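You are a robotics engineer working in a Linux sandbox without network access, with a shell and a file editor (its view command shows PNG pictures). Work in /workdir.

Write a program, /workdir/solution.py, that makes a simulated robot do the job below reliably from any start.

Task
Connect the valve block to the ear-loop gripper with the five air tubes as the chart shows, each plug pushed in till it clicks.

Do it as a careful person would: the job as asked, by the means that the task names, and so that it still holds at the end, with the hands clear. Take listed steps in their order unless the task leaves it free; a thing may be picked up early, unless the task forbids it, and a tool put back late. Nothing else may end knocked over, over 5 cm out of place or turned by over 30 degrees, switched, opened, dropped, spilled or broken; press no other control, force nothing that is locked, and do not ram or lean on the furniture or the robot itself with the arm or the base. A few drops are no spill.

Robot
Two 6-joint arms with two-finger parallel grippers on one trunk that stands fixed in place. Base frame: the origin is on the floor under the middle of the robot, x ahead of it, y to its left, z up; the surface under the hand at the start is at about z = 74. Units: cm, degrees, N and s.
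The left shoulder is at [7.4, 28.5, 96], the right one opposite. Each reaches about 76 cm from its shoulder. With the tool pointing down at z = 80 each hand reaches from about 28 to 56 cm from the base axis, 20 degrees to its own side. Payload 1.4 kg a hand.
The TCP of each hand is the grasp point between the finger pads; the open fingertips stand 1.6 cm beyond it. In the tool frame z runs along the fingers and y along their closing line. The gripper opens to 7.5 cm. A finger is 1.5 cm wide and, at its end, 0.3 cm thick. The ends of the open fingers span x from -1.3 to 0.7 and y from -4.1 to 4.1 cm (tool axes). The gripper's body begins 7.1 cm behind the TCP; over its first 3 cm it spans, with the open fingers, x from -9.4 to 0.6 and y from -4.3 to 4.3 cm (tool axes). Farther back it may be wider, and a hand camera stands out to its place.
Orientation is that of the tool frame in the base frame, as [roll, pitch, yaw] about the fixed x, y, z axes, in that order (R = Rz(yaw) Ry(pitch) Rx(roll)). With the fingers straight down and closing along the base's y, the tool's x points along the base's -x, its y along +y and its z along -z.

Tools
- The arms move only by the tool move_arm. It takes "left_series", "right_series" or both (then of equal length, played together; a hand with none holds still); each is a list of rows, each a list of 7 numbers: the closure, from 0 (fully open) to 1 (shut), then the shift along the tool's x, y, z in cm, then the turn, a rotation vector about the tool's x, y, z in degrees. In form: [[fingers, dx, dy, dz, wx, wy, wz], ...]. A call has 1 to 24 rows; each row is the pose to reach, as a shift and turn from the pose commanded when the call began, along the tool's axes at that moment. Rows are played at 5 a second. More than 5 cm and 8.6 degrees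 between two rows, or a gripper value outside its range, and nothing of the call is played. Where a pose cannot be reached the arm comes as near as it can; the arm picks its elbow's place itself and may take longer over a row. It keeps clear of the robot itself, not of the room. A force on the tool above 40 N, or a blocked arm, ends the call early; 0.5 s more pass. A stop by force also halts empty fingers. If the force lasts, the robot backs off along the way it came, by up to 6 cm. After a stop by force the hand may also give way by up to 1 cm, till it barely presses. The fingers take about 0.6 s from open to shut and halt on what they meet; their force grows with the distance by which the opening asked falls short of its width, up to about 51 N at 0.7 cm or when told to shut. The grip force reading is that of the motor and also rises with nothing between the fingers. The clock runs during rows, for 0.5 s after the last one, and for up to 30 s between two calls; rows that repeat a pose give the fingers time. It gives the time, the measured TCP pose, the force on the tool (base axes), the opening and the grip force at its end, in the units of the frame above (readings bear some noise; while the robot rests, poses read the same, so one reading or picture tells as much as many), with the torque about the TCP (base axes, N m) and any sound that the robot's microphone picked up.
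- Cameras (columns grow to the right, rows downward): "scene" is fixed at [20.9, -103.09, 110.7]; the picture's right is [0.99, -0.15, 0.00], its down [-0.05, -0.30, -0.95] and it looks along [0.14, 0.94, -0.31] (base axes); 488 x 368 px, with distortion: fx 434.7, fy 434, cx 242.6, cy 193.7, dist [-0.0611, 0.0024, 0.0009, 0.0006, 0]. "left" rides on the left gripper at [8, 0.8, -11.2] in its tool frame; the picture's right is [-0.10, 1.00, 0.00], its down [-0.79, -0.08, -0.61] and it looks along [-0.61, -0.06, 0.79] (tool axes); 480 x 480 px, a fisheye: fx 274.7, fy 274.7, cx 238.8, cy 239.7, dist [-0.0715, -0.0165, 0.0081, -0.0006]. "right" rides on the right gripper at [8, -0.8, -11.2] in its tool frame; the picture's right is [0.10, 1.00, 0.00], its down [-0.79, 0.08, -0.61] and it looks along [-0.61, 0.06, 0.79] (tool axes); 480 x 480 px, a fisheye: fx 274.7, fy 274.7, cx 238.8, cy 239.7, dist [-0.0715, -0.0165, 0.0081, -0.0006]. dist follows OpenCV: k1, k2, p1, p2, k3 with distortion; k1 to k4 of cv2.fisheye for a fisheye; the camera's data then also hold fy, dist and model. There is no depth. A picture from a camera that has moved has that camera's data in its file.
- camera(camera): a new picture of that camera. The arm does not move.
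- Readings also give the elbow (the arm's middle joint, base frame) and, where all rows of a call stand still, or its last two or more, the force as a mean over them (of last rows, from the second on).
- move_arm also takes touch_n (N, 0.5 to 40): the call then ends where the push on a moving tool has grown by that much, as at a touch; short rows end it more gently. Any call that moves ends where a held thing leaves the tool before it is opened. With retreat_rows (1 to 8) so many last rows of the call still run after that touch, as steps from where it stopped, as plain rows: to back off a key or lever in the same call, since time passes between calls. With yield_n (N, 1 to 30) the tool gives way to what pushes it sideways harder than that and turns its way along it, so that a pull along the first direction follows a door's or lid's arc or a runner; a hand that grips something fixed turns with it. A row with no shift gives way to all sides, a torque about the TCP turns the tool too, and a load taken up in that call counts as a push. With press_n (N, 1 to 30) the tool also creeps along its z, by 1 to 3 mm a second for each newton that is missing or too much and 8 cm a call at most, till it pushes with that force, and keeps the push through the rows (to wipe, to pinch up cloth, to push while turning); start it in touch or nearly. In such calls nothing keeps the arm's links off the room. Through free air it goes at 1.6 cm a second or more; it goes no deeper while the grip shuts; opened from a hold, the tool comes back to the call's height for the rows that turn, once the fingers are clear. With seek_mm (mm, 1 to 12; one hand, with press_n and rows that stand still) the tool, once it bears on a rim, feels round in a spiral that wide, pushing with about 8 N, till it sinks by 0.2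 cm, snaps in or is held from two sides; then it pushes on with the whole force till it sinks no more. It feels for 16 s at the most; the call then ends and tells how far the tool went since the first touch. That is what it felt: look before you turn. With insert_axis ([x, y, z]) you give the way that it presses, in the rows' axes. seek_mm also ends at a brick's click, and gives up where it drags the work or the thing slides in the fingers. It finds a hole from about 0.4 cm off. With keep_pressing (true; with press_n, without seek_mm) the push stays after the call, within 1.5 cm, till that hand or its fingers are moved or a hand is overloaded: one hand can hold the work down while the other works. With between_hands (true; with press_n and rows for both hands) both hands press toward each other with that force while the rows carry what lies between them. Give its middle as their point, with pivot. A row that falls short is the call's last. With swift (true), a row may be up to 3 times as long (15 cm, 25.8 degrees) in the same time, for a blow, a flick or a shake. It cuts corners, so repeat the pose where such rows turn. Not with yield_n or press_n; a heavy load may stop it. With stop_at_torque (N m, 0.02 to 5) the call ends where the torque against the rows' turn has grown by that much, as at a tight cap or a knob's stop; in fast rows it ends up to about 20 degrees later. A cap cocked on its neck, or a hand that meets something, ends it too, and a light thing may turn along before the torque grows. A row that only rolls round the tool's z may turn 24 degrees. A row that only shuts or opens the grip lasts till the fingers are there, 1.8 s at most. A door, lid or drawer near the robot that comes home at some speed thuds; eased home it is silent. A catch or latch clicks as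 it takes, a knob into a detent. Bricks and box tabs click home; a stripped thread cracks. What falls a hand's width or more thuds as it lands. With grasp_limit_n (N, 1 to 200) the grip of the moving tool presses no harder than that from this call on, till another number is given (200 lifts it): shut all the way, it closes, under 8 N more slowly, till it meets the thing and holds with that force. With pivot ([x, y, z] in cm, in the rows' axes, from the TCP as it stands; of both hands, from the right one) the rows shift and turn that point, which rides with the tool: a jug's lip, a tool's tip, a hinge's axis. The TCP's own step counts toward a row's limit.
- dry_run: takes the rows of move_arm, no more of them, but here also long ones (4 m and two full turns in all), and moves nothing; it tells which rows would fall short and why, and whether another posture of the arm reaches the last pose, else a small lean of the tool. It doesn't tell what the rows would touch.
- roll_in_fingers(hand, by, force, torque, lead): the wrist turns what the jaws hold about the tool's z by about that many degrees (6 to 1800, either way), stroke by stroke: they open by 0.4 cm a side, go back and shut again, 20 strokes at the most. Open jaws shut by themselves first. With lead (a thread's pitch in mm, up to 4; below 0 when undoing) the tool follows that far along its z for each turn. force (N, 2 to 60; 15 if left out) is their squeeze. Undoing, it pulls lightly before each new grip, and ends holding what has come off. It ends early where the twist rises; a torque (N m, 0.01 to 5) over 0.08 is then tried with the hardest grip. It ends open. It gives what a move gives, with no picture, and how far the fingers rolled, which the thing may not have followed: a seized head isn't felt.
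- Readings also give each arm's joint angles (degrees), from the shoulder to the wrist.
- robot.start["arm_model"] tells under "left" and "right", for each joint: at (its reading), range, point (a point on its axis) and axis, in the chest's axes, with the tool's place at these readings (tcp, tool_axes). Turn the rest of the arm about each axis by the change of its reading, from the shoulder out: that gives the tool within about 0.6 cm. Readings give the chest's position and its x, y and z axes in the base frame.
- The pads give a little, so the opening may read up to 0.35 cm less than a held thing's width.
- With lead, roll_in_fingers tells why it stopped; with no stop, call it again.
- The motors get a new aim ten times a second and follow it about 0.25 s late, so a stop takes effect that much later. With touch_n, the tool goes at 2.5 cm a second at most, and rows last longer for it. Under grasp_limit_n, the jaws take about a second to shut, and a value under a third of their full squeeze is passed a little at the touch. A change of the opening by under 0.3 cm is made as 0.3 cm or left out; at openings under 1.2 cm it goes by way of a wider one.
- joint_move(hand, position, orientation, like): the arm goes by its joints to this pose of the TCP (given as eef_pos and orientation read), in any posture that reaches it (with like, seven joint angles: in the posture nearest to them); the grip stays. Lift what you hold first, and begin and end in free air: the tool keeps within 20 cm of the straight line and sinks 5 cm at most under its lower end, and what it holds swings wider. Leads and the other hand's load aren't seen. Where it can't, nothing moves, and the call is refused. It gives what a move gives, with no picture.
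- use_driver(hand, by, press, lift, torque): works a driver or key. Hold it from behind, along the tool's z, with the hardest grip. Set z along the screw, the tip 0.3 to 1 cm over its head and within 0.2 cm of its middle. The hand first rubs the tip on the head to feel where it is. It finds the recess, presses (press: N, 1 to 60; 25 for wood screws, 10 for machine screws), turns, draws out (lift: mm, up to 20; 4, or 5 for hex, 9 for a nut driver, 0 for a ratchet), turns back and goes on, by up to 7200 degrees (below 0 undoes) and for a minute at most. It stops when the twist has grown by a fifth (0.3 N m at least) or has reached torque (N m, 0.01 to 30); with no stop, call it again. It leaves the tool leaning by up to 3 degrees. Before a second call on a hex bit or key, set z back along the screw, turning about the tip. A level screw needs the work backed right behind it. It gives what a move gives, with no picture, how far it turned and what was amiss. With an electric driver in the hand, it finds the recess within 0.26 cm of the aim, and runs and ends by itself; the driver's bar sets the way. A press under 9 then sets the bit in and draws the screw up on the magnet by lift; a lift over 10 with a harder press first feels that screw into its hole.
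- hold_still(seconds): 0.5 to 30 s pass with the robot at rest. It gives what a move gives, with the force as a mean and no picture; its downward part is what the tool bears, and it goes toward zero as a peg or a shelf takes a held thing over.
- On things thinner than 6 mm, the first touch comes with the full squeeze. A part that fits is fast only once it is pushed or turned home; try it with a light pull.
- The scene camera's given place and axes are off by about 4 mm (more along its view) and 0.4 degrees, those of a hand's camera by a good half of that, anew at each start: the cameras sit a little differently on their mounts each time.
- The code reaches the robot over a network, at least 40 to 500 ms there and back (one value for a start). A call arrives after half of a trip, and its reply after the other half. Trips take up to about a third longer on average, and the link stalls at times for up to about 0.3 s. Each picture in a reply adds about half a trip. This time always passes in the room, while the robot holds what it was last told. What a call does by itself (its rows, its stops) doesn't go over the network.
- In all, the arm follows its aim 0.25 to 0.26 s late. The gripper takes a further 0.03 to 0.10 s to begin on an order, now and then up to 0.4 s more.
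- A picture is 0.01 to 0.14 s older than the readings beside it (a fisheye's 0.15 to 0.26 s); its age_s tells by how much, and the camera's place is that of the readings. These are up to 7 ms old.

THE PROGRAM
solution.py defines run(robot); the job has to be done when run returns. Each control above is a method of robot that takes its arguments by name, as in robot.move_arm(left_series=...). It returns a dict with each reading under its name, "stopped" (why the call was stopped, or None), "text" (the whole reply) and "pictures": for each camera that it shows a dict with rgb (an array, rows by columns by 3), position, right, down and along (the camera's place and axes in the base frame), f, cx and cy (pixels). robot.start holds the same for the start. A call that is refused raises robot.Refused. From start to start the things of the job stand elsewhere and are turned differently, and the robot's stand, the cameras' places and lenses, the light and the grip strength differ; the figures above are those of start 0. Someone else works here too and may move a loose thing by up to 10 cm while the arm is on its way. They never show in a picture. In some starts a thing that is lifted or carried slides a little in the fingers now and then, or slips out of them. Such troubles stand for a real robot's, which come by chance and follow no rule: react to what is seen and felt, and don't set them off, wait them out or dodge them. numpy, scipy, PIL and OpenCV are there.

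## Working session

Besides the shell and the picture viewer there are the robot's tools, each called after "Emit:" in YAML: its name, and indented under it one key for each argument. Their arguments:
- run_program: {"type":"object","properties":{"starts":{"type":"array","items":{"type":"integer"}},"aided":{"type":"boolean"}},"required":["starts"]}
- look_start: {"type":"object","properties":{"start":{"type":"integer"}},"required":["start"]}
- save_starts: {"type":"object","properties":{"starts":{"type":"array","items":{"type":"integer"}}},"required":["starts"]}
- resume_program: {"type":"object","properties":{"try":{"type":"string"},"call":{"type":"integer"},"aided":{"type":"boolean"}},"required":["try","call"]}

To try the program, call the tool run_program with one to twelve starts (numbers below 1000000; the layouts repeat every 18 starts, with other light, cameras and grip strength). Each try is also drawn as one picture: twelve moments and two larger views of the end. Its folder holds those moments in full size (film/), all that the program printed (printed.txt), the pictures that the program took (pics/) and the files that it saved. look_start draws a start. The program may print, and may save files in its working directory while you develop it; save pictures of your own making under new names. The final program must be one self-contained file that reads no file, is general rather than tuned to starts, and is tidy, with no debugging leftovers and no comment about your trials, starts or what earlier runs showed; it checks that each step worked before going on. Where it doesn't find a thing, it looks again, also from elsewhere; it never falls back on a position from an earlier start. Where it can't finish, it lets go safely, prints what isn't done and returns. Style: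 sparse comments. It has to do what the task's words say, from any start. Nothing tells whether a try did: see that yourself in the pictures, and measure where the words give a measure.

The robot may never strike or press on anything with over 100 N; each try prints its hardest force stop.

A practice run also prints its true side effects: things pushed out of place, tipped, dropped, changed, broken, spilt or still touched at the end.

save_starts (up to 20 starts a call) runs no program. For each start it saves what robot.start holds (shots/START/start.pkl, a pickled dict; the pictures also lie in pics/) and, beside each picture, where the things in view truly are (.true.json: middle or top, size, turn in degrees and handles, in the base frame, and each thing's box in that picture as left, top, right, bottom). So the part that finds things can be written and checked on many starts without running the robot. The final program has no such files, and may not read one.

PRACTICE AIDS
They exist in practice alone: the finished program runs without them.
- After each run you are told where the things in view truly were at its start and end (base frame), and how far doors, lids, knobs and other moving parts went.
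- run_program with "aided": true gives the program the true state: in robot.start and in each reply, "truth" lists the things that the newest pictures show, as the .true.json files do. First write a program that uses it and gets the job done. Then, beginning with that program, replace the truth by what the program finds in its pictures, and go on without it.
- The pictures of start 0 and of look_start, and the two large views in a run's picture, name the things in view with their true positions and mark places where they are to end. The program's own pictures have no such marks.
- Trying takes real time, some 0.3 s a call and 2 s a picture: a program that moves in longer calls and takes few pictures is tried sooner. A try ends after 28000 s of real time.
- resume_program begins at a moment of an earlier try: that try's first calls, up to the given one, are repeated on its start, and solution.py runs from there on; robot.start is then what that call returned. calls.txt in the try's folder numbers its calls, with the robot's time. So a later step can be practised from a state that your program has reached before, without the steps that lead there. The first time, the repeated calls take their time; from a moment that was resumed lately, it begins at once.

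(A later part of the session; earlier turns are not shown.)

View /workdir/v/a.png

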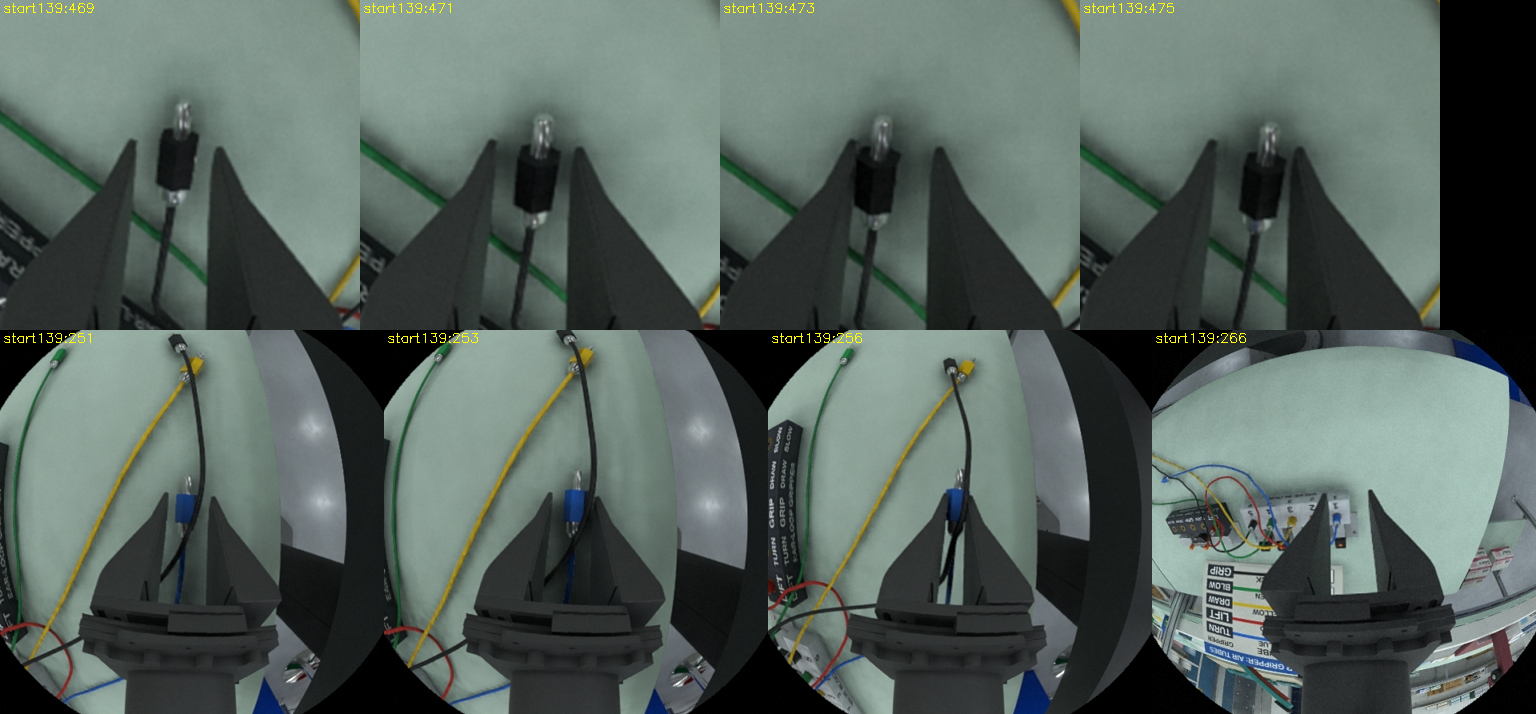

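```bash
cd /workdir; cat src/a_base.py src/b_view.py
```

```text
"""Connect the valve block to the ear-loop gripper with the five air tubes.

Units are cm, degrees and N. The left hand serves the valve block, the right hand the gripper's block.
"""
import base64
import itertools
from collections import Counter
from contextlib import suppress
from dataclasses import dataclass, replace
from functools import cache, cached_property
from typing import NamedTuple

import cv2
import numpy as np
from scipy.optimize import least_squares
from scipy.spatial.transform import Rotation

PORTS = {"valve": ["1", "2", "3", "4", "5"], "gripper": ["LIFT", "TURN", "GRIP", "DRAW", "BLOW"]}
CHART = {"blue": ("1", "TURN"), "red": ("2", "LIFT"), "yellow": ("3", "DRAW"),
         "green": ("4", "BLOW"), "black": ("5", "GRIP")}
COLOURS = ["blue", "red", "yellow", "green", "black"]
CHROMA = np.array([[.14, .28, .57], [.67, .17, .16], [.52, .39, .08], [.18, .52, .30]]) - 1 / 3

UP = np.array([0., 0., 1.])
TABLE = 74.0
LYING = TABLE + 0.7
BLOCK_TOP = TABLE + 4.0
# The robot's stand overhangs the table: its lower front edge, and how far ahead the hands keep.
STAND_EDGE, STAND_FOOT, STAND = 16.4, 79.5, 17.2
PITCH, FRONT = 4.2, 3.423
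STEM_TIP, STEM, BODY, PLAY = 2.4, 1.45, 2.06, 0.22

# A plug is held with the tool tilted along it, so that the hand clears the table at the pick and at the port.
TILT = 35.0
AXIS = np.array([np.cos(np.radians(TILT)), 0, np.sin(np.radians(TILT))])
HELD = np.array([0.07, 0, 1.46])
TIGHT, NARROW, WIDE, BROAD = 2.2, 2.7, 3.7, 5.2
SWAYS = np.array([0, 5, -5, 10, -10])


class Trouble(Exception):
    """A step did not work; the job goes on from a new survey."""


class Stop(Trouble):
    """The robot ended a move early."""


def unit(v):
    return np.asarray(v, float) / np.linalg.norm(v)


def turn(vector):
    return Rotation.from_rotvec(vector, degrees=True).as_matrix()


def turn_of(R):
    return Rotation.from_matrix(R).as_rotvec(degrees=True)


def align(a, b):
    v = np.cross(a, b)
    return turn(v / (np.linalg.norm(v) + 1e-12) * np.degrees(np.arctan2(np.linalg.norm(v), a @ b)))


def level(heading):
    h = np.radians(heading)
    return np.stack([np.cos(h), np.sin(h), 0 * h], -1)


def tool_turn(heading, tilt=0.0, lean=0.0):
    """Fingers down with the camera towards the heading, tips tilted that way and leaned to its left."""
    return turn(UP * heading) @ turn([lean, 0, 0]) @ turn([0, -tilt, 0]) @ np.diag([1., -1., -1.])


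def plane(centre, along, across, half_along, half_across, step):
    a, b = (np.arange(-round(h / step), round(h / step) + 1) * step for h in (half_along, half_across))
    return centre + a[:, None, None] * np.asarray(along) + b[None, :, None] * np.asarray(across)


def box_points(low, high):
    return np.array(list(itertools.product(*zip(low, high))), float)


def disc(diameter):
    return cv2.getStructuringElement(cv2.MORPH_ELLIPSE, (diameter, diameter))


@dataclass
class Pose:
    p: np.ndarray
    R: np.ndarray

    def at(self, local):
        return np.asarray(local) @ self.R.T + self.p

    def local(self, point):
        return (np.asarray(point) - self.p) @ self.R

    def moved(self, shift):
        return Pose(self.p + shift, self.R)

    @property
    def yaw(self):
        return np.degrees(np.arctan2(self.R[1, 0], self.R[0, 0]))


class Box(NamedTuple):
    pose: Pose
    low: np.ndarray
    high: np.ndarray
    coloured: bool = False


class Grasp(NamedTuple):
    """The tool's turn away from a plug's heading, how it is tilted and leaned, and how wide the fingers open."""

    swing: float = 0
    tilt: float = TILT
    lean: float = 0
    opening: float = NARROW

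    @property
    def suits_port(self):
        return abs(self.swing) < 20 and self.tilt == TILT and not self.lean


def port_grasps():
    """Grasps with which a plug can go straight to its port, each with its price."""
    return [(abs(swing) / 40 + price, Grasp(swing, TILT, 0, opening))
            for swing in (0, 9, -9, 17, -17) for opening, price in ((WIDE, 0), (BROAD, 0.1), (NARROW, 0.15))]


def other_grasps(widest, leans, openings):
    """Grasps that only serve to move something, each with its price."""
    options = itertools.product(range(-widest, widest + 1, 15), (0, 180), (0, 18, -18, TILT), leans, openings)
    return sorted(((abs(swing) + flip / 9 + abs(tilt - 10) / 3 + 1.5 * abs(lean) + 12 * (NARROW - opening)) / 60,
                   Grasp(swing + flip, tilt, lean, opening + 2.2 * level(swing)[1] ** 2))
                  for swing, flip, tilt, lean, opening in options)


@dataclass
class Plug:
    colour: str
    p: np.ndarray
    heading: float
    score: float
    view: "View"
    earlier: tuple = ()

    def held_at(self, grasp):
        return HELD if grasp.suits_port else HELD - [0.2 + grasp.tilt / 100, 0, 0]

    def shift_in(self, view, axes):
        return view.front_shift(self.colour, self.p, *axes)


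class Stretch(Plug):
    """A straight piece of tube. It is thin, so the fingertips' lowest corner has to take it."""

    def held_at(self, grasp):
        return np.array([-0.15 - grasp.tilt / 45, 0, 1.45])

    def shift_in(self, view, axes):
        return view.tube_shift(self.colour, self.p, *axes)


def distinct(plugs, rank):
    """These sightings in their order, without the second ones of the same plug."""
    kept = []
    for plug in sorted(plugs, key=rank):
        if all(other.colour != plug.colour or np.linalg.norm(plug.p - other.p) > 4 for other in kept):
            kept.append(plug)
    return kept
class View:
    """A fisheye picture of a hand's camera, with the camera's and the tool's place."""

    def __init__(self, picture, camera, tool=None, hand=None):
        self.rgb = np.asarray(picture["rgb"], np.float32)
        self.f = np.array([picture["f"], picture.get("fy", picture["f"])])
        self.c = np.array([picture["cx"], picture["cy"]])
        self.k = np.array(picture["dist"])
        self.camera, self.tool, self.hand = camera, tool, hand
        self.grey = self.rgb.mean(2)
        self.brass = self.rgb[..., 0] - self.rgb[..., 2]

    def _warp(self, t):
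        return 1 + t ** 2 * np.polyval(self.k[::-1], t ** 2)

    def project(self, points):
        X = self.camera.local(points)
        r = np.hypot(X[..., 0], X[..., 1]) + 1e-9
        t = np.minimum(np.arctan2(r, X[..., 2]), 1.6)
        return X[..., :2] * (t * self._warp(t) / r)[..., None] * self.f + self.c

    def rays(self, pixels):
        m = (np.asarray(pixels, float) - self.c) / self.f
        t = r = np.hypot(m[..., 0], m[..., 1]) + 1e-9
        for _ in range(10):
            t = r / self._warp(t)
        return np.concatenate([m * (np.sin(t) / r)[..., None], np.cos(t)[..., None]], -1) @ self.camera.R.T

    def sample(self, image, points):
        uv = self.project(points).astype(np.float32)
        return cv2.remap(image, uv[..., 0], uv[..., 1], cv2.INTER_LINEAR)

    @cached_property
    def open_part(self):
        """Pixels that show neither the hand nor the lens's rim."""
        mask = np.zeros(self.grey.shape, np.uint8)
        cv2.circle(mask, tuple(int(v) for v in self.c), 268, 1, -1)
        for outline in self.hand:
            cv2.fillPoly(mask, [np.round(outline).astype(np.int32)], 0)
        return np.float32(mask)

    @cached_property
    def past_stand(self):
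        """Pixels that look down past the robot's stand."""
        rays, eye = self.rays(np.indices(self.grey.shape[::-1]).T), self.camera.p
        return (rays[..., 2] < 0) & (rays[..., 0] * (eye[2] - STAND_FOOT) > rays[..., 2] * (eye[0] - STAND))

    def table_part(self, boxes):
        """Pixels that show the table, and none of these boxes."""
        mask = self.open_part * self.past_stand
        for pose, low, high, _ in boxes:
            ys = np.linspace(low[1], high[1], 7)
            for y0, y1 in zip(ys, ys[1:]):
                corners = pose.at(box_points([low[0], y0, low[2]], [high[0], y1, high[2]]))
                if self.camera.local(corners)[:, 2].min() > 0:
                    cv2.fillConvexPoly(mask, cv2.convexHull(np.round(self.project(corners)).astype(np.int32)), 0)
        return mask

    @cached_property
    def tints(self):
        """How much of each tube colour every pixel has, and last how far it is from the bare table."""
        bench = plane(np.array([33, self.camera.p[1], TABLE]), [1, 0, 0], [0, 1, 0], 13, 14, 0.5)
        seen = self.sample(self.rgb, bench)[self.sample(self.open_part, bench) > 0.9]
        seen = seen[seen[:, 1] >= np.percentile(seen[:, 1], 30)] if len(seen) > 30 else self.rgb[:180].reshape(-1, 3)
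        n = self.rgb / np.median(seen, 0)
        light = n.mean(2)
        chroma = (n + 0.02) / (3 * light + 0.06)[..., None] - 1 / 3
        size = np.linalg.norm(CHROMA, axis=1)
        along = chroma @ (CHROMA / size[:, None]).T
        pure = along > 0.9 * np.linalg.norm(chroma, axis=2, keepdims=True)
        tints = np.clip(along / size * 1.25, 0, 1) * pure * (along == along.max(2, keepdims=True))
        tints *= np.clip(n.max(2, keepdims=True) / 0.1 - 1, 0, 1)
        shade = cv2.medianBlur(np.uint8(np.clip(light * 160, 110, 255)), 61) / 160
        black = np.clip((0.75 - light / shade) / 0.35, 0, 1) * np.clip(2 - 4 * tints.max(2), 0, 1)
        odd = np.clip(np.abs(n / shade[..., None] - 1).max(2) * 4, 0, 1)
        return [np.float32(m) for m in (*tints.transpose(2, 0, 1), black, odd)]

    def plugs(self, centre, half, boxes, colours=COLOURS):
        """The plugs that lie on the table around this centre, also where another tube lies across them."""
        step = 0.1
        grid = plane(np.array([*centre[:2], LYING]), [1, 0, 0], [0, 1, 0], *half, step)
        shown, plain = self.table_part(boxes), self.table_part([box for box in boxes if box.coloured])
        images = [tint * (shown if colour == "black" else plain) for colour, tint in zip(COLOURS, self.tints)]
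        tints, found = self.sample(np.dstack(images), grid), []
        for colour, threshold in itertools.product(colours, (0.5, 0.92)):
            index = COLOURS.index(colour)
            own, others = np.uint8(tints[..., index] > threshold), np.uint8(np.delete(tints, index, 2).max(2) > 0.5)
            own |= cv2.morphologyEx(own, cv2.MORPH_CLOSE, disc(9)) & cv2.dilate(others, disc(5))
            count, labels, stats, _ = cv2.connectedComponentsWithStats(cv2.morphologyEx(own, cv2.MORPH_OPEN, disc(9)))
            found += [self._fit_plug(colour, grid[labels == k].mean(0), images[index], shown) for k in range(1, count)
                      if 1.3 < stats[k, 4] * step ** 2 < 8 and stats[k, 2:4].max() * step < 4.4]
        return distinct([plug for plug in found if plug.score > 0.25], lambda plug: -round(plug.score, 1))

    def stretches(self, colour, centre, half, boxes):
        """Places round this centre where the tube runs straight and has room for the fingers."""
        step = 0.15
        grid = plane(np.array([*centre[:2], TABLE + 0.2]), [1, 0, 0], [0, 1, 0], *half, step)
        shown = self.sample(self.table_part(boxes), grid) > 0.9
        own = shown & (self.sample(self.tints[COLOURS.index(colour)], grid) > 0.45)
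        free = shown & ((self.sample(self.tints[-1], grid) < 0.9) | cv2.dilate(np.uint8(own), disc(7)).astype(bool))
        room = cv2.distanceTransform(cv2.morphologyEx(np.uint8(free), cv2.MORPH_CLOSE, disc(2)), cv2.DIST_L2, 5) * step
        points, found = grid[own], []
        for p in grid[own & (room > 1.6)]:
            if all(np.linalg.norm(p - other.p) > 1.2 for other in found[-40:]):
                near = points[np.linalg.norm(points - p, axis=1) < 1.8]
                spread, axes = np.linalg.eigh(np.cov(near[:, :2].T, bias=True))
                if spread[0] < 0.22 ** 2 and spread[1] > 0.9 ** 2:
                    found.append(Stretch(colour, near.mean(0), np.degrees(np.arctan2(axes[1, 1], axes[0, 1])), 1, self))
        return found

    def tubes_round(self, plug, boxes):
        """Where each colour shows round this plug, as offsets from its middle. Its own shadow passes for black."""
        grid = plane(-0.35 * UP, [1, 0, 0], [0, 1, 0], 6, 6, 0.1)
        s, t = np.abs(grid[..., 0]), np.abs(grid[..., 1])
        grid = grid @ turn(UP * plug.heading).T
        shown, beside = self.sample(self.table_part(boxes), plug.p + grid) > 0.9, (t > 1.0) | ((s > 1.2) & (t > 0.7))
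        tints = (self.sample(tint, plug.p + grid) for tint in self.tints)
        return {colour: grid[shown & (beside & (tint > 0.85) if colour == "black" else tint > 0.6)]
                for colour, tint in zip(COLOURS, tints)}

    def brink(self):
        """How far from the robot the table begins to show."""
        grid = plane(np.array([22., self.camera.p[1], TABLE]), [1, 0, 0], [0, 1, 0], 10, 16, 0.2)
        colour = np.log(cv2.medianBlur(np.uint8(self.sample(self.rgb, grid)), 15) + 5.0)
        change = colour[4:] - colour[:-4]
        change = np.median(change.mean(2) + 2 * np.ptp(change, axis=2), 1)
        DBG.change = change  #D
        steps = np.nonzero(change > 0.3)[0]
        return grid[steps[-1], 0, 0] if len(steps) else 0

    def front_shift(self, colour, centre, along, across, needed=0.4, leeway=0.9):
        """How far the front of a plug's body is from where a body at this centre would end, along and across."""
        step = 0.05
        grid = plane(centre + along, along, across, 2.0, 1.0 + leeway, step)
        tint = self.sample(self.tints[COLOURS.index(colour)], grid)
        s, t = np.abs(np.mgrid[-10:11, -20:21] * step - [[[0.5]], [[0]]])
        body, rim = (s > 0.52) & (t < 0.72), np.where(s < 0.48, (t > 0.3) & (t < 0.8), t > 0.87)
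        match = cv2.matchTemplate(tint, np.float32(body / body.sum() - rim / rim.sum()), cv2.TM_CCORR)
        best = np.argwhere(match > match.max() - 0.02).mean(0)
        DBG.front = match.max()  #D
        return (best - (np.array(match.shape) - 1) / 2) * step if match.max() > needed else None

    def tube_shift(self, colour, centre, along, across):
        """How far to the side of this centre the tube passes; nothing where the fingers hide it."""
        step = 0.05
        tint = self.tints[COLOURS.index(colour)] * self.open_part
        tint = self.sample(tint, plane(centre + 0.5 * along, along, across, 1.2, 1.8, step)).mean(0)
        match = np.convolve(tint, np.repeat([-0.5, 0, 1, 0, -0.5], [7, 3, 7, 3, 7]) / 7, "same")
        DBG.front = match.max()  #D
        return np.array([0, match.argmax() - len(match) // 2]) * step * (match.max() > 0.15)

    def _fit_plug(self, colour, centre, tint, shown):
        """The stem points away from the nut and the tube; all round there should be bare table."""
        odd = self.tints[-1] * shown
        metal = (odd + 0.5 * (1 - shown) * (colour != "black")) * (1 - 0.6 * np.max(self.tints[:-1], 0))
        headings = np.arange(0, 360, 2.0)
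        along, across = level(headings)[:, None], level(headings + 90)[:, None]

        def mean(image, lengths, widths):
            s, t = np.array(list(itertools.product(lengths, widths))).T
            return self.sample(image, centre + s[:, None] * along + t[:, None] * across).mean(1)

        tube = mean(tint, np.arange(-3.1, -2.2, 0.15), [-0.15, 0, 0.15])
        farther = [mean(tint, np.arange(-5, -3.4, 0.3), [side]) for side in np.arange(-0.6, 0.7, 0.2)]
        tube = np.maximum(tube, 0.6 * np.max(farther, 0))
        nut = mean(metal, np.arange(-1.9, -1.2, 0.15), np.arange(-0.45, 0.5, 0.15))
        stem = mean(metal, np.arange(1.25, 2.1, 0.15), [-0.15, 0, 0.15])
        body = mean(tint, [-0.85, -0.7, 0.7, 0.85], [-0.6, -0.45, 0.45, 0.6])
        flank = mean(tint, [-0.7, -0.35, 0, 0.35, 0.7], [-0.95, 0.95])
        fit = tube + nut + 0.5 * stem + 1.5 * (body - flank)
        fit = np.convolve(np.r_[fit[-2:], fit, fit[:2]], [1, 2, 3, 2, 1], "valid")
        k = fit.argmax()
        core = mean(tint, [-0.5, 0, 0.5], [-0.3, 0, 0.3])[k]
        spill = max(mean(tint, [-0.8, -0.4, 0, 0.4, 0.8], [side])[k] for side in (-1.55, 1.55))
        spill = max(spill, mean(tint, [1.7, 2.0, 2.3], [-0.5, 0, 0.5])[k], 2 * mean(tint, [2.4], [0]).mean())
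        bare = (mean(shown - odd, [2.4], [0]).mean() + 0.01) / (mean(shown, [2.4], [0]).mean() + 0.02)
        # A corner of the dark block may show past its outline and pass for the black plug.
        alone = max(0.45, 4 * mean(shown, [1.3], [0]).mean() - 2.4) if colour == "black" else 1
        neck = mean(tint, [-1.75, -1.55], [-0.15, 0, 0.15])[k]
        shape = [4 * core - 2.6, 3 * body[k] - 0.9, 1.8 - 1.6 * neck, 1.4 - 2 * spill]
        parts = np.clip([*shape, 3 * bare, 2 * nut[k], 0.5 + tube[k], alone], 0, 1)
        DBG.parts = parts  #D
        return Plug(colour, centre, headings[k], parts.prod(), self)
```

```bash
cd /workdir; cat src/c_block.py src/d_arm.py src/dbg.py
```

```text
class Block:
    """A row of five ports, found by its brass rings and its lettering.

    Its frame: origin in the middle port, x away from the robot, y to the left.
    """

    STEP = 0.08
    ACROSS = np.array([0., -1., 0.])
    ROWS = {"ring": np.array([-1., 0., 0.]), "top": np.array([-1., 0., 0.]), "front": -UP}

    def __init__(self, kind):
        self.kind, self.pose = kind, None
        sheet = cv2.imdecode(np.frombuffer(base64.b64decode(LETTERING[kind]), np.uint8), 0).astype(np.float32)
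        x, y = np.abs(plane(np.zeros(3), self.ROWS["ring"], self.ACROSS, 1.12, 1.12, self.STEP)[..., :2]).T
        ring = np.float32(np.exp(-((np.maximum(y, 0.5 * y + 0.866 * x) - 0.69) / 0.17) ** 2)).T
        width = sheet.shape[1] // 5 if kind == "gripper" else 27
        self.marks = []
        for k, name in enumerate(PORTS[kind]):
            port, columns = self.port(name), slice(k * width, (k + 1) * width)
            self.marks += [("ring", port, ring), ("top", port + [-1.95, 0, 0], sheet[:23, columns]),
                           ("front", port + [-FRONT, 0, -1.1], sheet[23:46, columns])]
        for k in range(3):
            self.marks.append(("front", np.array([-FRONT, PITCH * (1 - k), -2.85]), sheet[46:, 51 * k:51 * k + 51]))

    def port(self, name):
        return np.array([0, PITCH * (2 - PORTS[self.kind].index(name)), 0])

    def port_of(self, colour):
        return self.port(CHART[colour][self.kind == "gripper"])

    def order(self):
        """From the inner port outwards, so that no tube comes to lie across a port that is still empty."""
        return sorted(COLOURS, key=lambda colour: self.port_of(colour)[1], reverse=self.kind == "gripper")

    def boxes(self, margin=0.0):
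        """The body and its foot, the plugs on it, what is mounted behind it and the chart."""
        spans = [([-FRONT, -10.7, -4], [1.8, 10.7, 0]), ([-0.5, -13.2, -4], [8, 13.2, -3]),
                 ([-0.9, -9.3, 0], [0.9, 9.3, 3.5]), ([1.8, -10.7, -4], [8, 10.7, 4]), ([10.5, -14, -4], [36, 14, 22])]
        return [Box(self.pose, np.array(low) - margin, np.array(high) + margin, high[2] > 0) for low, high in spans]

    def search(self, view):
        """Look for the lettering of the top face all over the back of the table."""
        best, step = (3.5, None), 2 * self.STEP
        for yaw in range(-24, 25, 3):
            R = turn(UP * yaw)
            grid = plane(np.array([50, view.camera.p[1], BLOCK_TOP]), R @ self.ROWS["top"], R @ self.ACROSS, 16, 30, step)
            images = {"ring": view.sample(view.brass, grid), "top": view.sample(view.grey, grid)}
            votes = 0
            for face, centre, pattern in self.marks:
                if face in images:
                    small = cv2.GaussianBlur(pattern, (0, 0), 1.0)[::2, ::2]
                    match = cv2.dilate(cv2.matchTemplate(images[face], small, cv2.TM_CCOEFF_NORMED), np.ones((3, 5)))
                    shift = (np.array(small.shape[::-1]) - 1) / 2 + centre[1::-1] / step
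                    votes += cv2.warpAffine(np.maximum(match, 0) ** 2, np.c_[np.eye(2), shift], grid.shape[1::-1])
            if votes.max() > best[0]:
                best = votes.max(), Pose(grid[np.unravel_index(votes.argmax(), votes.shape)], R)
        return best[1] and self.locate(view, best[1], 8)

    def locate(self, view, guess, needed=5):
        """The block's pose in this picture, refined from a guess; None where too little of it shows."""
        x = np.zeros(6)

        def pose(x):
            return Pose(guess.p + x[:3], turn(x[3:]) @ guess.R)

        def errors(x):
            return np.r_[(view.project(pose(x).at(points)) - pixels).ravel(), x[:3] / 6, x[3:] / 12]

        for reach, tolerance in ((1.2, 3), (0.64, 1), (0.32, 0.5), (0.24, 0.4)):
            points, pixels = self._match(view, pose(x), reach)
            if len(points) < needed:
                return None
            x = least_squares(errors, x, loss="cauchy", f_scale=tolerance).x
        good = np.hypot(*errors(x)[:-6].reshape(-1, 2).T) < 0.8
        self.quality = (good.sum(), len(good))  #D
        return pose(x) if good.sum() >= needed and np.ptp(points[good, 1]) > 8 else None

    def is_empty(self, view, colour):
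        """Whether the port for this tube is seen to be empty: its whole brass ring shows."""
        pose = self.locate(view, self.pose) or self.pose
        grid = pose.at(plane(self.port_of(colour), self.ROWS["ring"], self.ACROSS, 1.5, 1.5, self.STEP))
        return cv2.matchTemplate(view.sample(view.brass, grid), self.marks[0][2], cv2.TM_CCOEFF_NORMED).max() > 0.72

    def rise(self, view, pose, colour):
        """How far the plug in this port stands above its seat, by the edge between its body and its bright nut."""
        port, step = pose.at(self.port_of(colour)), 0.04
        towards = unit((view.camera.p - port) * [1, 1, 0])
        grid = plane(port + 0.7 * towards + UP * (BODY + 0.5), UP, np.cross(UP, towards), 0.9, 0.36, step)
        white = np.median(view.sample(view.rgb.min(2), grid), 1)
        edge = np.convolve(white, np.repeat([1, -1], 5), "valid").argmax() + 4
        body = view.sample(view.tints[COLOURS.index(colour)], grid[:edge - 1]).mean(1)
        DBG.body = np.sort(body)[:3].mean()  #D
        return grid[edge:edge + 2, 0, 2].mean() - port[2] - BODY if np.sort(body)[:3].mean() > 0.4 else np.nan

    def _match(self, view, pose, reach):
        points, pixels = [], []
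        for face, centre, pattern in self.marks:
            pixel = view.project(pose.at(centre))
            if np.hypot(*(pixel - view.c)) > 255 or pixel.min() < 8 or pixel.max() > 2 * view.c.min() - 8:
                continue
            halves = (np.array(pattern.shape) - 1) / 2 * self.STEP + reach
            grid = pose.at(plane(centre, self.ROWS[face], self.ACROSS, *halves, self.STEP))
            match = cv2.matchTemplate(view.sample(view.brass if face == "ring" else view.grey, grid), pattern,
                                      cv2.TM_CCOEFF_NORMED)
            j, i = np.unravel_index(match.argmax(), match.shape)
            if match[j, i] > (0.4 if face == "ring" else 0.55) and 0 < min(i, j) and max(i, j) < len(match) - 1:
                row, column = (k + (a - c) / (2 * (a - 2 * b + c) - 1e-9) - (len(match) - 1) / 2
                               for k, (a, b, c) in ((j, match[j - 1:j + 2, i]), (i, match[j, i - 1:i + 2])))
                points.append(centre)
                pixels.append(view.project(pose.at(centre + self.STEP * (row * self.ROWS[face] + column * self.ACROSS))))
        return np.array(points), np.array(pixels)
class Link:
    """The robot's controls, with a count of the plugs heard to click in less those heard to pop out."""

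    def __init__(self, robot):
        self.robot, self.start, self.clicks = robot, robot.start, 0

    def call(self, control, **arguments):
        try:
            reply = getattr(self.robot, control)(**arguments)
        except self.robot.Refused as refusal:
            raise Trouble(f"{control} was refused: {refusal}")
        heard = "".join(line for line in reply["text"].splitlines() if line.startswith("heard"))
        self.clicks += heard.count("snap") - heard.count("pop")
        if heard and control == "camera": print("   !! camera", heard)  #D
        return reply


class Arm:
    """Kinematics, calibration and the commanded pose of one arm.

    Joint vectors are as the motors read them; poses are true ones, that is with the calibrated joint offsets.
    """

    JOINTS = [0, 1, 3, 4, 5, 6]
    STIFFNESS = np.array([67, 67, 67, 8.3, 8.3, 8.3])
    FRICTION = np.array([0.17, 0.72, 0.55, 0.27, 0.35, 0.25])
    FINGERTIPS = np.array([[0.69, -3.96, 1.6], [0.69, 3.96, 1.6]])
    FINGERS = [[(242, 199), (233, 201), (219, 232), (146, 316), (140, 345), (242, 345)],
               [(235, 199), (244, 201), (258, 228), (316, 276), (342, 330), (235, 345)]]

    def __init__(self, link, side, block):
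        self.link, self.side, self.block = link, side, block
        self.sign = 1 if side == "left" else -1
        start, model = link.start, link.start["arm_model"][side]
        chest = Pose(np.array(start["chest position"]), np.array(start["chest axes"]).T)
        self.zero, self.limits = (np.array(model[key])[self.JOINTS] for key in ("at", "range"))
        self.points = chest.at(np.array(model["point"])[self.JOINTS])
        self.axes = np.array([unit(chest.R @ model["axis"][j]) for j in self.JOINTS])
        self.home = Pose(chest.at(model["tcp"]), Rotation.from_matrix(chest.R @ np.array(model["tool_axes"]).T).as_matrix())
        self.offset, self.shift = np.zeros(6), np.zeros(3)
        self.sag = np.zeros(6)
        self.closure = 0.0
        self.touch = -0.5
        self.note(start)
        self.aim = self.q
        picture, tool = start["pictures"][side], self.tool()
        axes = Rotation.from_matrix(np.c_[picture["right"], picture["down"], picture["along"]]).as_matrix()
        self.mount = Pose(tool.local(picture["position"]), tool.R.T @ axes)
        self.finger_shift = np.zeros(2)
        self.sightings = []
        self.misfits = [0.0]

    def chain(self, q):
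        """The tool's pose at these angles, and a point and the axis of each joint."""
        link, points, axes = Pose(np.zeros(3), np.eye(3)), [], []
        for point, R, axis in zip(self.points, turn(self.axes * (q - self.zero)[:, None]), self.axes):
            points.append(link.at(point))
            axes.append(link.R @ axis)
            link = Pose(link.at(point - R @ point), link.R @ R)
        return Pose(link.at(self.home.p), link.R @ self.home.R), np.array(points), np.array(axes)

    def angles(self, pose, q):
        for _ in range(40):
            tool, points, axes = self.chain(q)
            error = np.r_[pose.p - tool.p, np.radians(turn_of(pose.R @ tool.R.T)) * 15]
            if np.linalg.norm(error) < 0.002:
                return q
            J = np.r_[np.cross(axes, tool.p - points).T, 15 * axes.T]
            step = np.degrees(np.linalg.solve(J.T @ J + 0.3 * np.eye(6), J.T @ error))
            q = q + step * min(1, 25 / np.abs(step).max())
        return None

    def tool(self, q=None):
        return self.chain((self.q if q is None else q) + self.offset)[0].moved(self.shift)

    def reach(self, pose, margin=1.0):
        """Joint angles for this pose, or None where they come closer than the margin to a limit."""
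        bearing = np.degrees(np.arctan2(*(pose.p - self.points[0])[1::-1]))
        q = self.angles(pose.moved(-self.shift), np.array([-bearing, 25, 85, 50, 90, 0]))
        if q is not None:
            q = q - self.offset
            if np.minimum(q - self.limits[:, 0], self.limits[:, 1] - q).min() >= margin:
                return q
        return None

    def need(self, pose):
        q = self.reach(pose)
        if q is None:
            raise Trouble(f"the {self.side} arm does not reach {pose.p.round(1)}")
        return q

    def note(self, reply):
        read = np.array(reply[f"{self.side}_joint angles"])[self.JOINTS]
        pose = Pose(np.array(reply[f"{self.side}_eef_pos"]),
                    Rotation.from_euler("xyz", reply[f"{self.side}_orientation"], degrees=True).as_matrix())
        q = self.angles(pose, read)
        self.q = read if q is None else q
        self.width = reply[f"{self.side}_grip_width"]

    def open_to(self, width):
        self.closure = float(np.clip(1 - width / 7.5, 0, 1))

    def trail(self, way):
        """How far the joints stay behind their aims when they move this way."""
        return self.sag + self.FRICTION * np.sign(way) * (np.abs(way) > 0.05)

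    def lead(self, path):
        return [q + self.trail(q - last) for last, q in zip([self.q] + path, path)]

    def learn_sag(self, way):
        """After a move through free air; a wide gap means that the command is not where it was thought to be."""
        gap = self.aim - self.q - self.trail(way)
        self.aim = self.aim - (gap - np.clip(gap, -0.9, 0.9))
        self.sag = np.clip(self.sag + 0.2 * np.clip(gap, -0.6, 0.6) * (np.abs(way) > 2), -1, 1)

    def run_up(self, pose, back):
        """A last stretch of the way to this pose along which no joint stands still, as a change of angles."""
        q = self.need(pose)
        tool, points, axes = self.chain(q + self.offset)
        J = np.r_[np.cross(axes, tool.at(HELD) - points).T * np.pi / 180, axes.T]
        ways = [np.linalg.solve(J, np.r_[-back, spin]) for spin in itertools.product((0, -2, 2, -4, 4), repeat=3)]
        ways = [way for way in ways if np.all((q - way > self.limits[:, 0]) & (q - way < self.limits[:, 1]))] or ways[:1]
        return max(ways, key=lambda way: np.minimum(np.abs(way) / [1, 1.6, 2, 2.5, 2.5, 1.5], 1).sum() - 0.02 * np.abs(way).sum())

    def glide(self, pose, way, trail):
        """Aims for a steady approach. Short steps stick and slip; this ends the same way each time."""
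        q = self.need(pose)
        return [q - way] * 2 + [q - way * left + trail for left in np.linspace(5 / 6, 0, 6)]

    def pressing(self, force):
        """What to add to the aims so that the soft joints press a held plug straight down with this force."""
        tool, points, axes = self.chain(self.q + self.offset)
        torques = np.cross(axes, tool.at(HELD) - points) @ (-UP * force) / 100
        return np.degrees(torques / self.STIFFNESS)

    def strongest_push(self):
        """Beyond this force the aim would lie in the robot's stand, or so far off that the arm counts as blocked."""
        here = self.chain(self.q)[0]
        for force in range(12, 28):
            aim = self.chain(self.q + self.pressing(force + 1))[0]
            if aim.at(self.mount.p)[0] < STAND + 2.1 or np.linalg.norm(turn_of(aim.R @ here.R.T)) > 39.5:
                return force
        return 28

    def steps(self, aims, pace):
        """The aims, with as many between them as the row limits ask for."""
        out, last = [], self.aim
        for aim in aims:
            for count in itertools.count(1):
                between = [last + (aim - last) * k / count for k in range(count + 1)]
                poses = [self.chain(q)[0] for q in between]
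                if all(np.linalg.norm(b.p - a.p) < 4.5 * pace and np.linalg.norm(turn_of(a.R.T @ b.R)) < 8.2 * pace
                       for a, b in zip(poses, poses[1:])):
                    break
            out += between[1:]
            last = aim
        return out

    def rows(self, aims):
        start = self.chain(self.aim)[0]
        poses = [self.chain(aim)[0] for aim in aims]
        return [[self.closure, *map(float, start.local(pose.p)), *map(float, turn_of(start.R.T @ pose.R))] for pose in poses]

    def view(self, picture, q=None):
        tool = self.tool(q)
        spread = self.width * np.array([9.5, -0.8])
        hand = [np.array(finger) + way * spread for finger, way in zip(self.FINGERS, (-1, 1))]
        hand.append(np.array([(85., 316.), (400, 316), (400, 480), (85, 480)]))
        hand = [(outline - [239.5, 0]) * [self.sign, 1] + [239.5, 0] + self.finger_shift for outline in hand]
        return View(picture, Pose(tool.at(self.mount.p), tool.R @ self.mount.R), tool, hand)

    def look(self):
        reply = self.link.call("camera", camera=self.side)
        DBG.picture(self, reply)  #D
        return self.view(reply["pictures"][self.side])

    def calibrate_mount(self, views):
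        """Place the camera by where the open fingertips show; the brightest of several pictures sets them off."""
        light = np.max([view.rgb.max(2) for view in views], 0)
        light = cv2.resize(light, None, fx=4, fy=4, interpolation=cv2.INTER_CUBIC)
        view = views[-1]
        expected = view.project(view.tool.at(self.FINGERTIPS))
        tips = []
        for x, y in np.int32(4 * expected):
            window = light[y - 44:y + 56, x - 40:x + 40]
            _, labels = cv2.connectedComponents(np.uint8(window < np.percentile(window, [8, 80]).mean()))
            finger = labels == np.bincount(labels[-1], labels[-1] > 0).argmax()
            top = finger.any(1).argmax()
            tips.append([(x - 39.5 + np.nonzero(finger[top:top + 14])[1].mean()) / 4 - 0.5, (y - 44 + top) / 4 - 0.5])
        across = [np.eye(3) - np.outer(ray, ray) for ray in view.rays(tips) @ view.tool.R]
        place = np.linalg.solve(sum(across), sum(A @ tip for A, tip in zip(across, self.FINGERTIPS)))
        print(self.side, "mount", place - self.mount.p)  #D
        if np.linalg.norm(place - self.mount.p) < 1.0:
            self.mount.p = place
            self.finger_shift = np.mean(tips - expected, 0)

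    def sight(self, view, block_pose):
        """Remember where the camera stood as seen from the block."""
        self.sightings.append((self.q, Pose(block_pose.local(view.camera.p), block_pose.R.T @ view.camera.R)))

    def calibrate_joints(self):
        """Fit the joint offsets and the level block's place to all sightings."""
        def block_pose(x):
            return Pose(np.array([x[6], x[7], BLOCK_TOP]), turn(UP * x[8]))

        def errors(x):
            out, block = [x[:6] / [0.5, 0.6, 0.6, 3, 3, 3]], block_pose(x)
            for q, camera in self.sightings:
                tool = self.chain(q + x[:6])[0]
                out += [(tool.at(self.mount.p) - block.at(camera.p)) / 0.2,
                        turn_of(tool.R @ self.mount.R @ (block.R @ camera.R).T) / 0.6]
            return np.concatenate(out)

        fit = least_squares(errors, np.r_[self.offset, self.block.pose.p[:2], self.block.pose.yaw], loss="soft_l1")
        self.offset, self.block.pose = fit.x[:6], block_pose(fit.x)
        print(self.side, "offsets", self.offset, "block", fit.x[6:], "res", np.abs(fit.fun[6:6 + 6 * len(self.sightings)]).reshape(-1, 6).max(0))  #D

    def calibrate_place(self, view):
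        """The block does not tell how far ahead the hand truly is; the edge of the robot's stand does."""
        edges = []
        for y in np.clip(view.camera.p[1], -28, 28) + np.array([-7, 7]):
            grid = plane(np.array([STAND_EDGE, y, STAND_FOOT]), [1, 0, 0], [0, 1, 0], 4, 2, 0.05)
            grey = np.median(view.sample(view.grey, grid), 1)
            k = np.convolve(grey, np.repeat([1, -1], 12), "valid").argmax() + 12
            if view.sample(view.open_part, grid)[k - 12].all() and grey[k + 6] > 1.6 * grey[k - 7]:
                edges.append(grid[k, 0, 0])
        print(self.side, "edges", edges)  #D
        if edges:
            self.shift = np.array([np.clip(STAND_EDGE - min(edges), -2.5, 2.5), 0, 0])
            self.block.pose = self.block.pose.moved(self.shift)


class Port:
    """A port as the arm's camera sees it. Offsets count from its mouth, in the block's axes."""

    def __init__(self, arm, colour):
        self.arm, self.colour, self.place = arm, colour, arm.block.port_of(colour)
        self.frame, self.view = arm.block.pose, None

    def measure(self, point):
        """Take a picture; returns the offset of this point of the tool."""
        view = self.view = self.arm.look()
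        block = self.arm.block
        self.frame = block.locate(view, self.frame) or block.locate(view, block.pose) or self.frame
        DBG.port(self, view, point)  #D
        return self.offset(point)

    def offset(self, point):
        return self.frame.local(self.view.tool.at(point)) - self.place

    def point(self, offset):
        """The point of the tool that was at this offset when last measured."""
        return self.view.tool.local(self.frame.at(self.place + offset))

    def pose(self, point, offset, tilt=TILT):
        """The tool's pose, in front of the block, that brings this point of it to this offset."""
        R = self.frame.R @ tool_turn(180, tilt - 90)
        return Pose(self.frame.at(self.place + offset) - R @ point, R)


@cache
def hand_points(width):
    """Points on the outside of the hand and its camera, in the tool frame."""
    z = np.arange(1.6, -20, -1.0)
    knots = [-20, -11, -10, -7.1, -5.5, -2.5, 1.6]
    back = np.interp(z, knots, [-8.5, -8.5, -9.4, -9.4, -7, -4.4, -1.0])
    half = np.interp(z, knots, [4, 4, 4.6, 4.4, width / 2 + 2.4, width / 2 + 1.7, width / 2 + 0.3])
    points = [(b + (0.7 - b) * u, h * v, depth) for depth, b, h in zip(z, back, half)
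              for u in np.linspace(0, 1, 6) for v in (-1, -0.5, 0, 0.5, 1) if u in (0, 1) or abs(v) == 1]
    return np.array(points + list(itertools.product(np.arange(1.5, 11, 1.5), (-2.6, 0, 2.6), (-14.5, -12, -9.8))))
import pickle, time, builtins
np.set_printoptions(precision=2, suppress=True, linewidth=200)
class Debug:
    rounds=60; watch=None; front=0; pick_tilt=0; tilts=[]; all=[]
    def __init__(s): s.calls=0; s.things=[]; s.t=0; s.log=[]; s.lines=[]; s.job=None; s.t0=time.time(); s.pic=None
    def begin(s,job): s.job=job
    def say(s,*a):
        s.lines.append(f"[{s.calls}] "+" ".join(str(x) for x in a))
        if str(a[0]).startswith(("Trying","Stopped","SUM")): builtins.print(f"[{s.calls}]",*a)
    def picture(s,arm,reply):
        s.calls+=1; s.things=reply.get('truth') or s.things
        s.log.append(('pic',s.calls,arm.side,arm.q.copy(),arm.offset.copy(),arm.width,(arm.mount.p.copy(),arm.mount.R),arm.finger_shift,reply.get('truth')))
    def move(s,reply):
        s.calls+=1; s.t=reply['t']; s.last=reply
        extra=[l for l in reply['text'].splitlines() if 'out of reach' in l or not l.startswith(('left','right','chest','t:','stops so far'))]
        if extra or reply['stopped']: s.say('   !!',reply['stopped'],extra)
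        s.log.append(('move',s.calls,reply['text']))
    def lag(s,arm,q):
        s.log.append(('lag',s.calls,arm.side,q,arm.q.copy(),arm.aim.copy()))
        e=arm.tool().p-arm.tool(q).p
        if np.linalg.norm(e)>0.8: s.say('   miss',arm.side,e,arm.aim-arm.q)
    def truth(s,colour,p):
        T=[t for t in s.things if t['name']==colour+' plug']
        if not T: return ''
        t=min(T,key=lambda t:np.linalg.norm(np.array(t['centre'])-p)); return f"true {t['centre']} {t['yaw']} {t['tilt']}"
    def survey(s,loose): s.say('survey',' '.join(f"{p.colour[:3]}({p.p[0]:.0f} {p.p[1]:.0f} {p.heading:.0f})" for p in sorted(loose,key=lambda p:(p.colour,-p.p[1]))))
    def plug(s,arm,plug,near):
        s.say('   see',[(p.p[:2].round(2).tolist(),int(p.heading),round(float(p.score),2),(np.array([AXIS,[0,1,0]])@(p.view.tool.local(p.p)-HELD)).round(2).tolist()) for p in near],s.truth(plug.colour,plug.p))
    def port(s,port,view,point):
        tip=port.frame.local(view.tool.at(point))-port.place
        sh=view.front_shift(port.colour,view.tool.at(HELD),view.tool.R@AXIS,view.tool.R[:,1])
        s.say('   tip',tip,'held',sh,round(float(s.front),2),'w',port.arm.width,'m',int(port.arm.block.quality[0]),s.truth(port.colour,view.tool.p))
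    def task(s,job,arm,plug,colour):
        s.pick_tilt=s.tilts.pop(0) if s.tilts else 0
        s.say(f'== {colour} {arm.side} at',plug and plug.p[:2],plug and plug.heading,s.pick_tilt or '',f't={s.t} real={time.time()-s.t0:.0f}'); s.state(job); s.flush()
    def state(s,job):
        d={'seated':set(job.seated),'arms':[{k:v for k,v in a.__dict__.items() if k in('offset','shift','touch','sag','closure','aim','finger_shift','misfits','zero','limits','points','axes')}|{'home':(a.home.p,a.home.R),'mount':(a.mount.p,a.mount.R),'block':a.block.pose and (a.block.pose.p,a.block.pose.R)} for a in job.arms]}
        s.log.append(('state',s.calls,pickle.dumps(d)))
    def flush(s):
        open('log.txt','w').write('\n'.join(s.lines)+'\n'); pickle.dump(s.log,open('log.pkl','wb'))
    def end(s,job):
        s.say(f'SUM seated {len(job.seated)} t={s.t} real={time.time()-s.t0:.0f}'); s.flush()
DBG=Debug(); print=DBG.say
```

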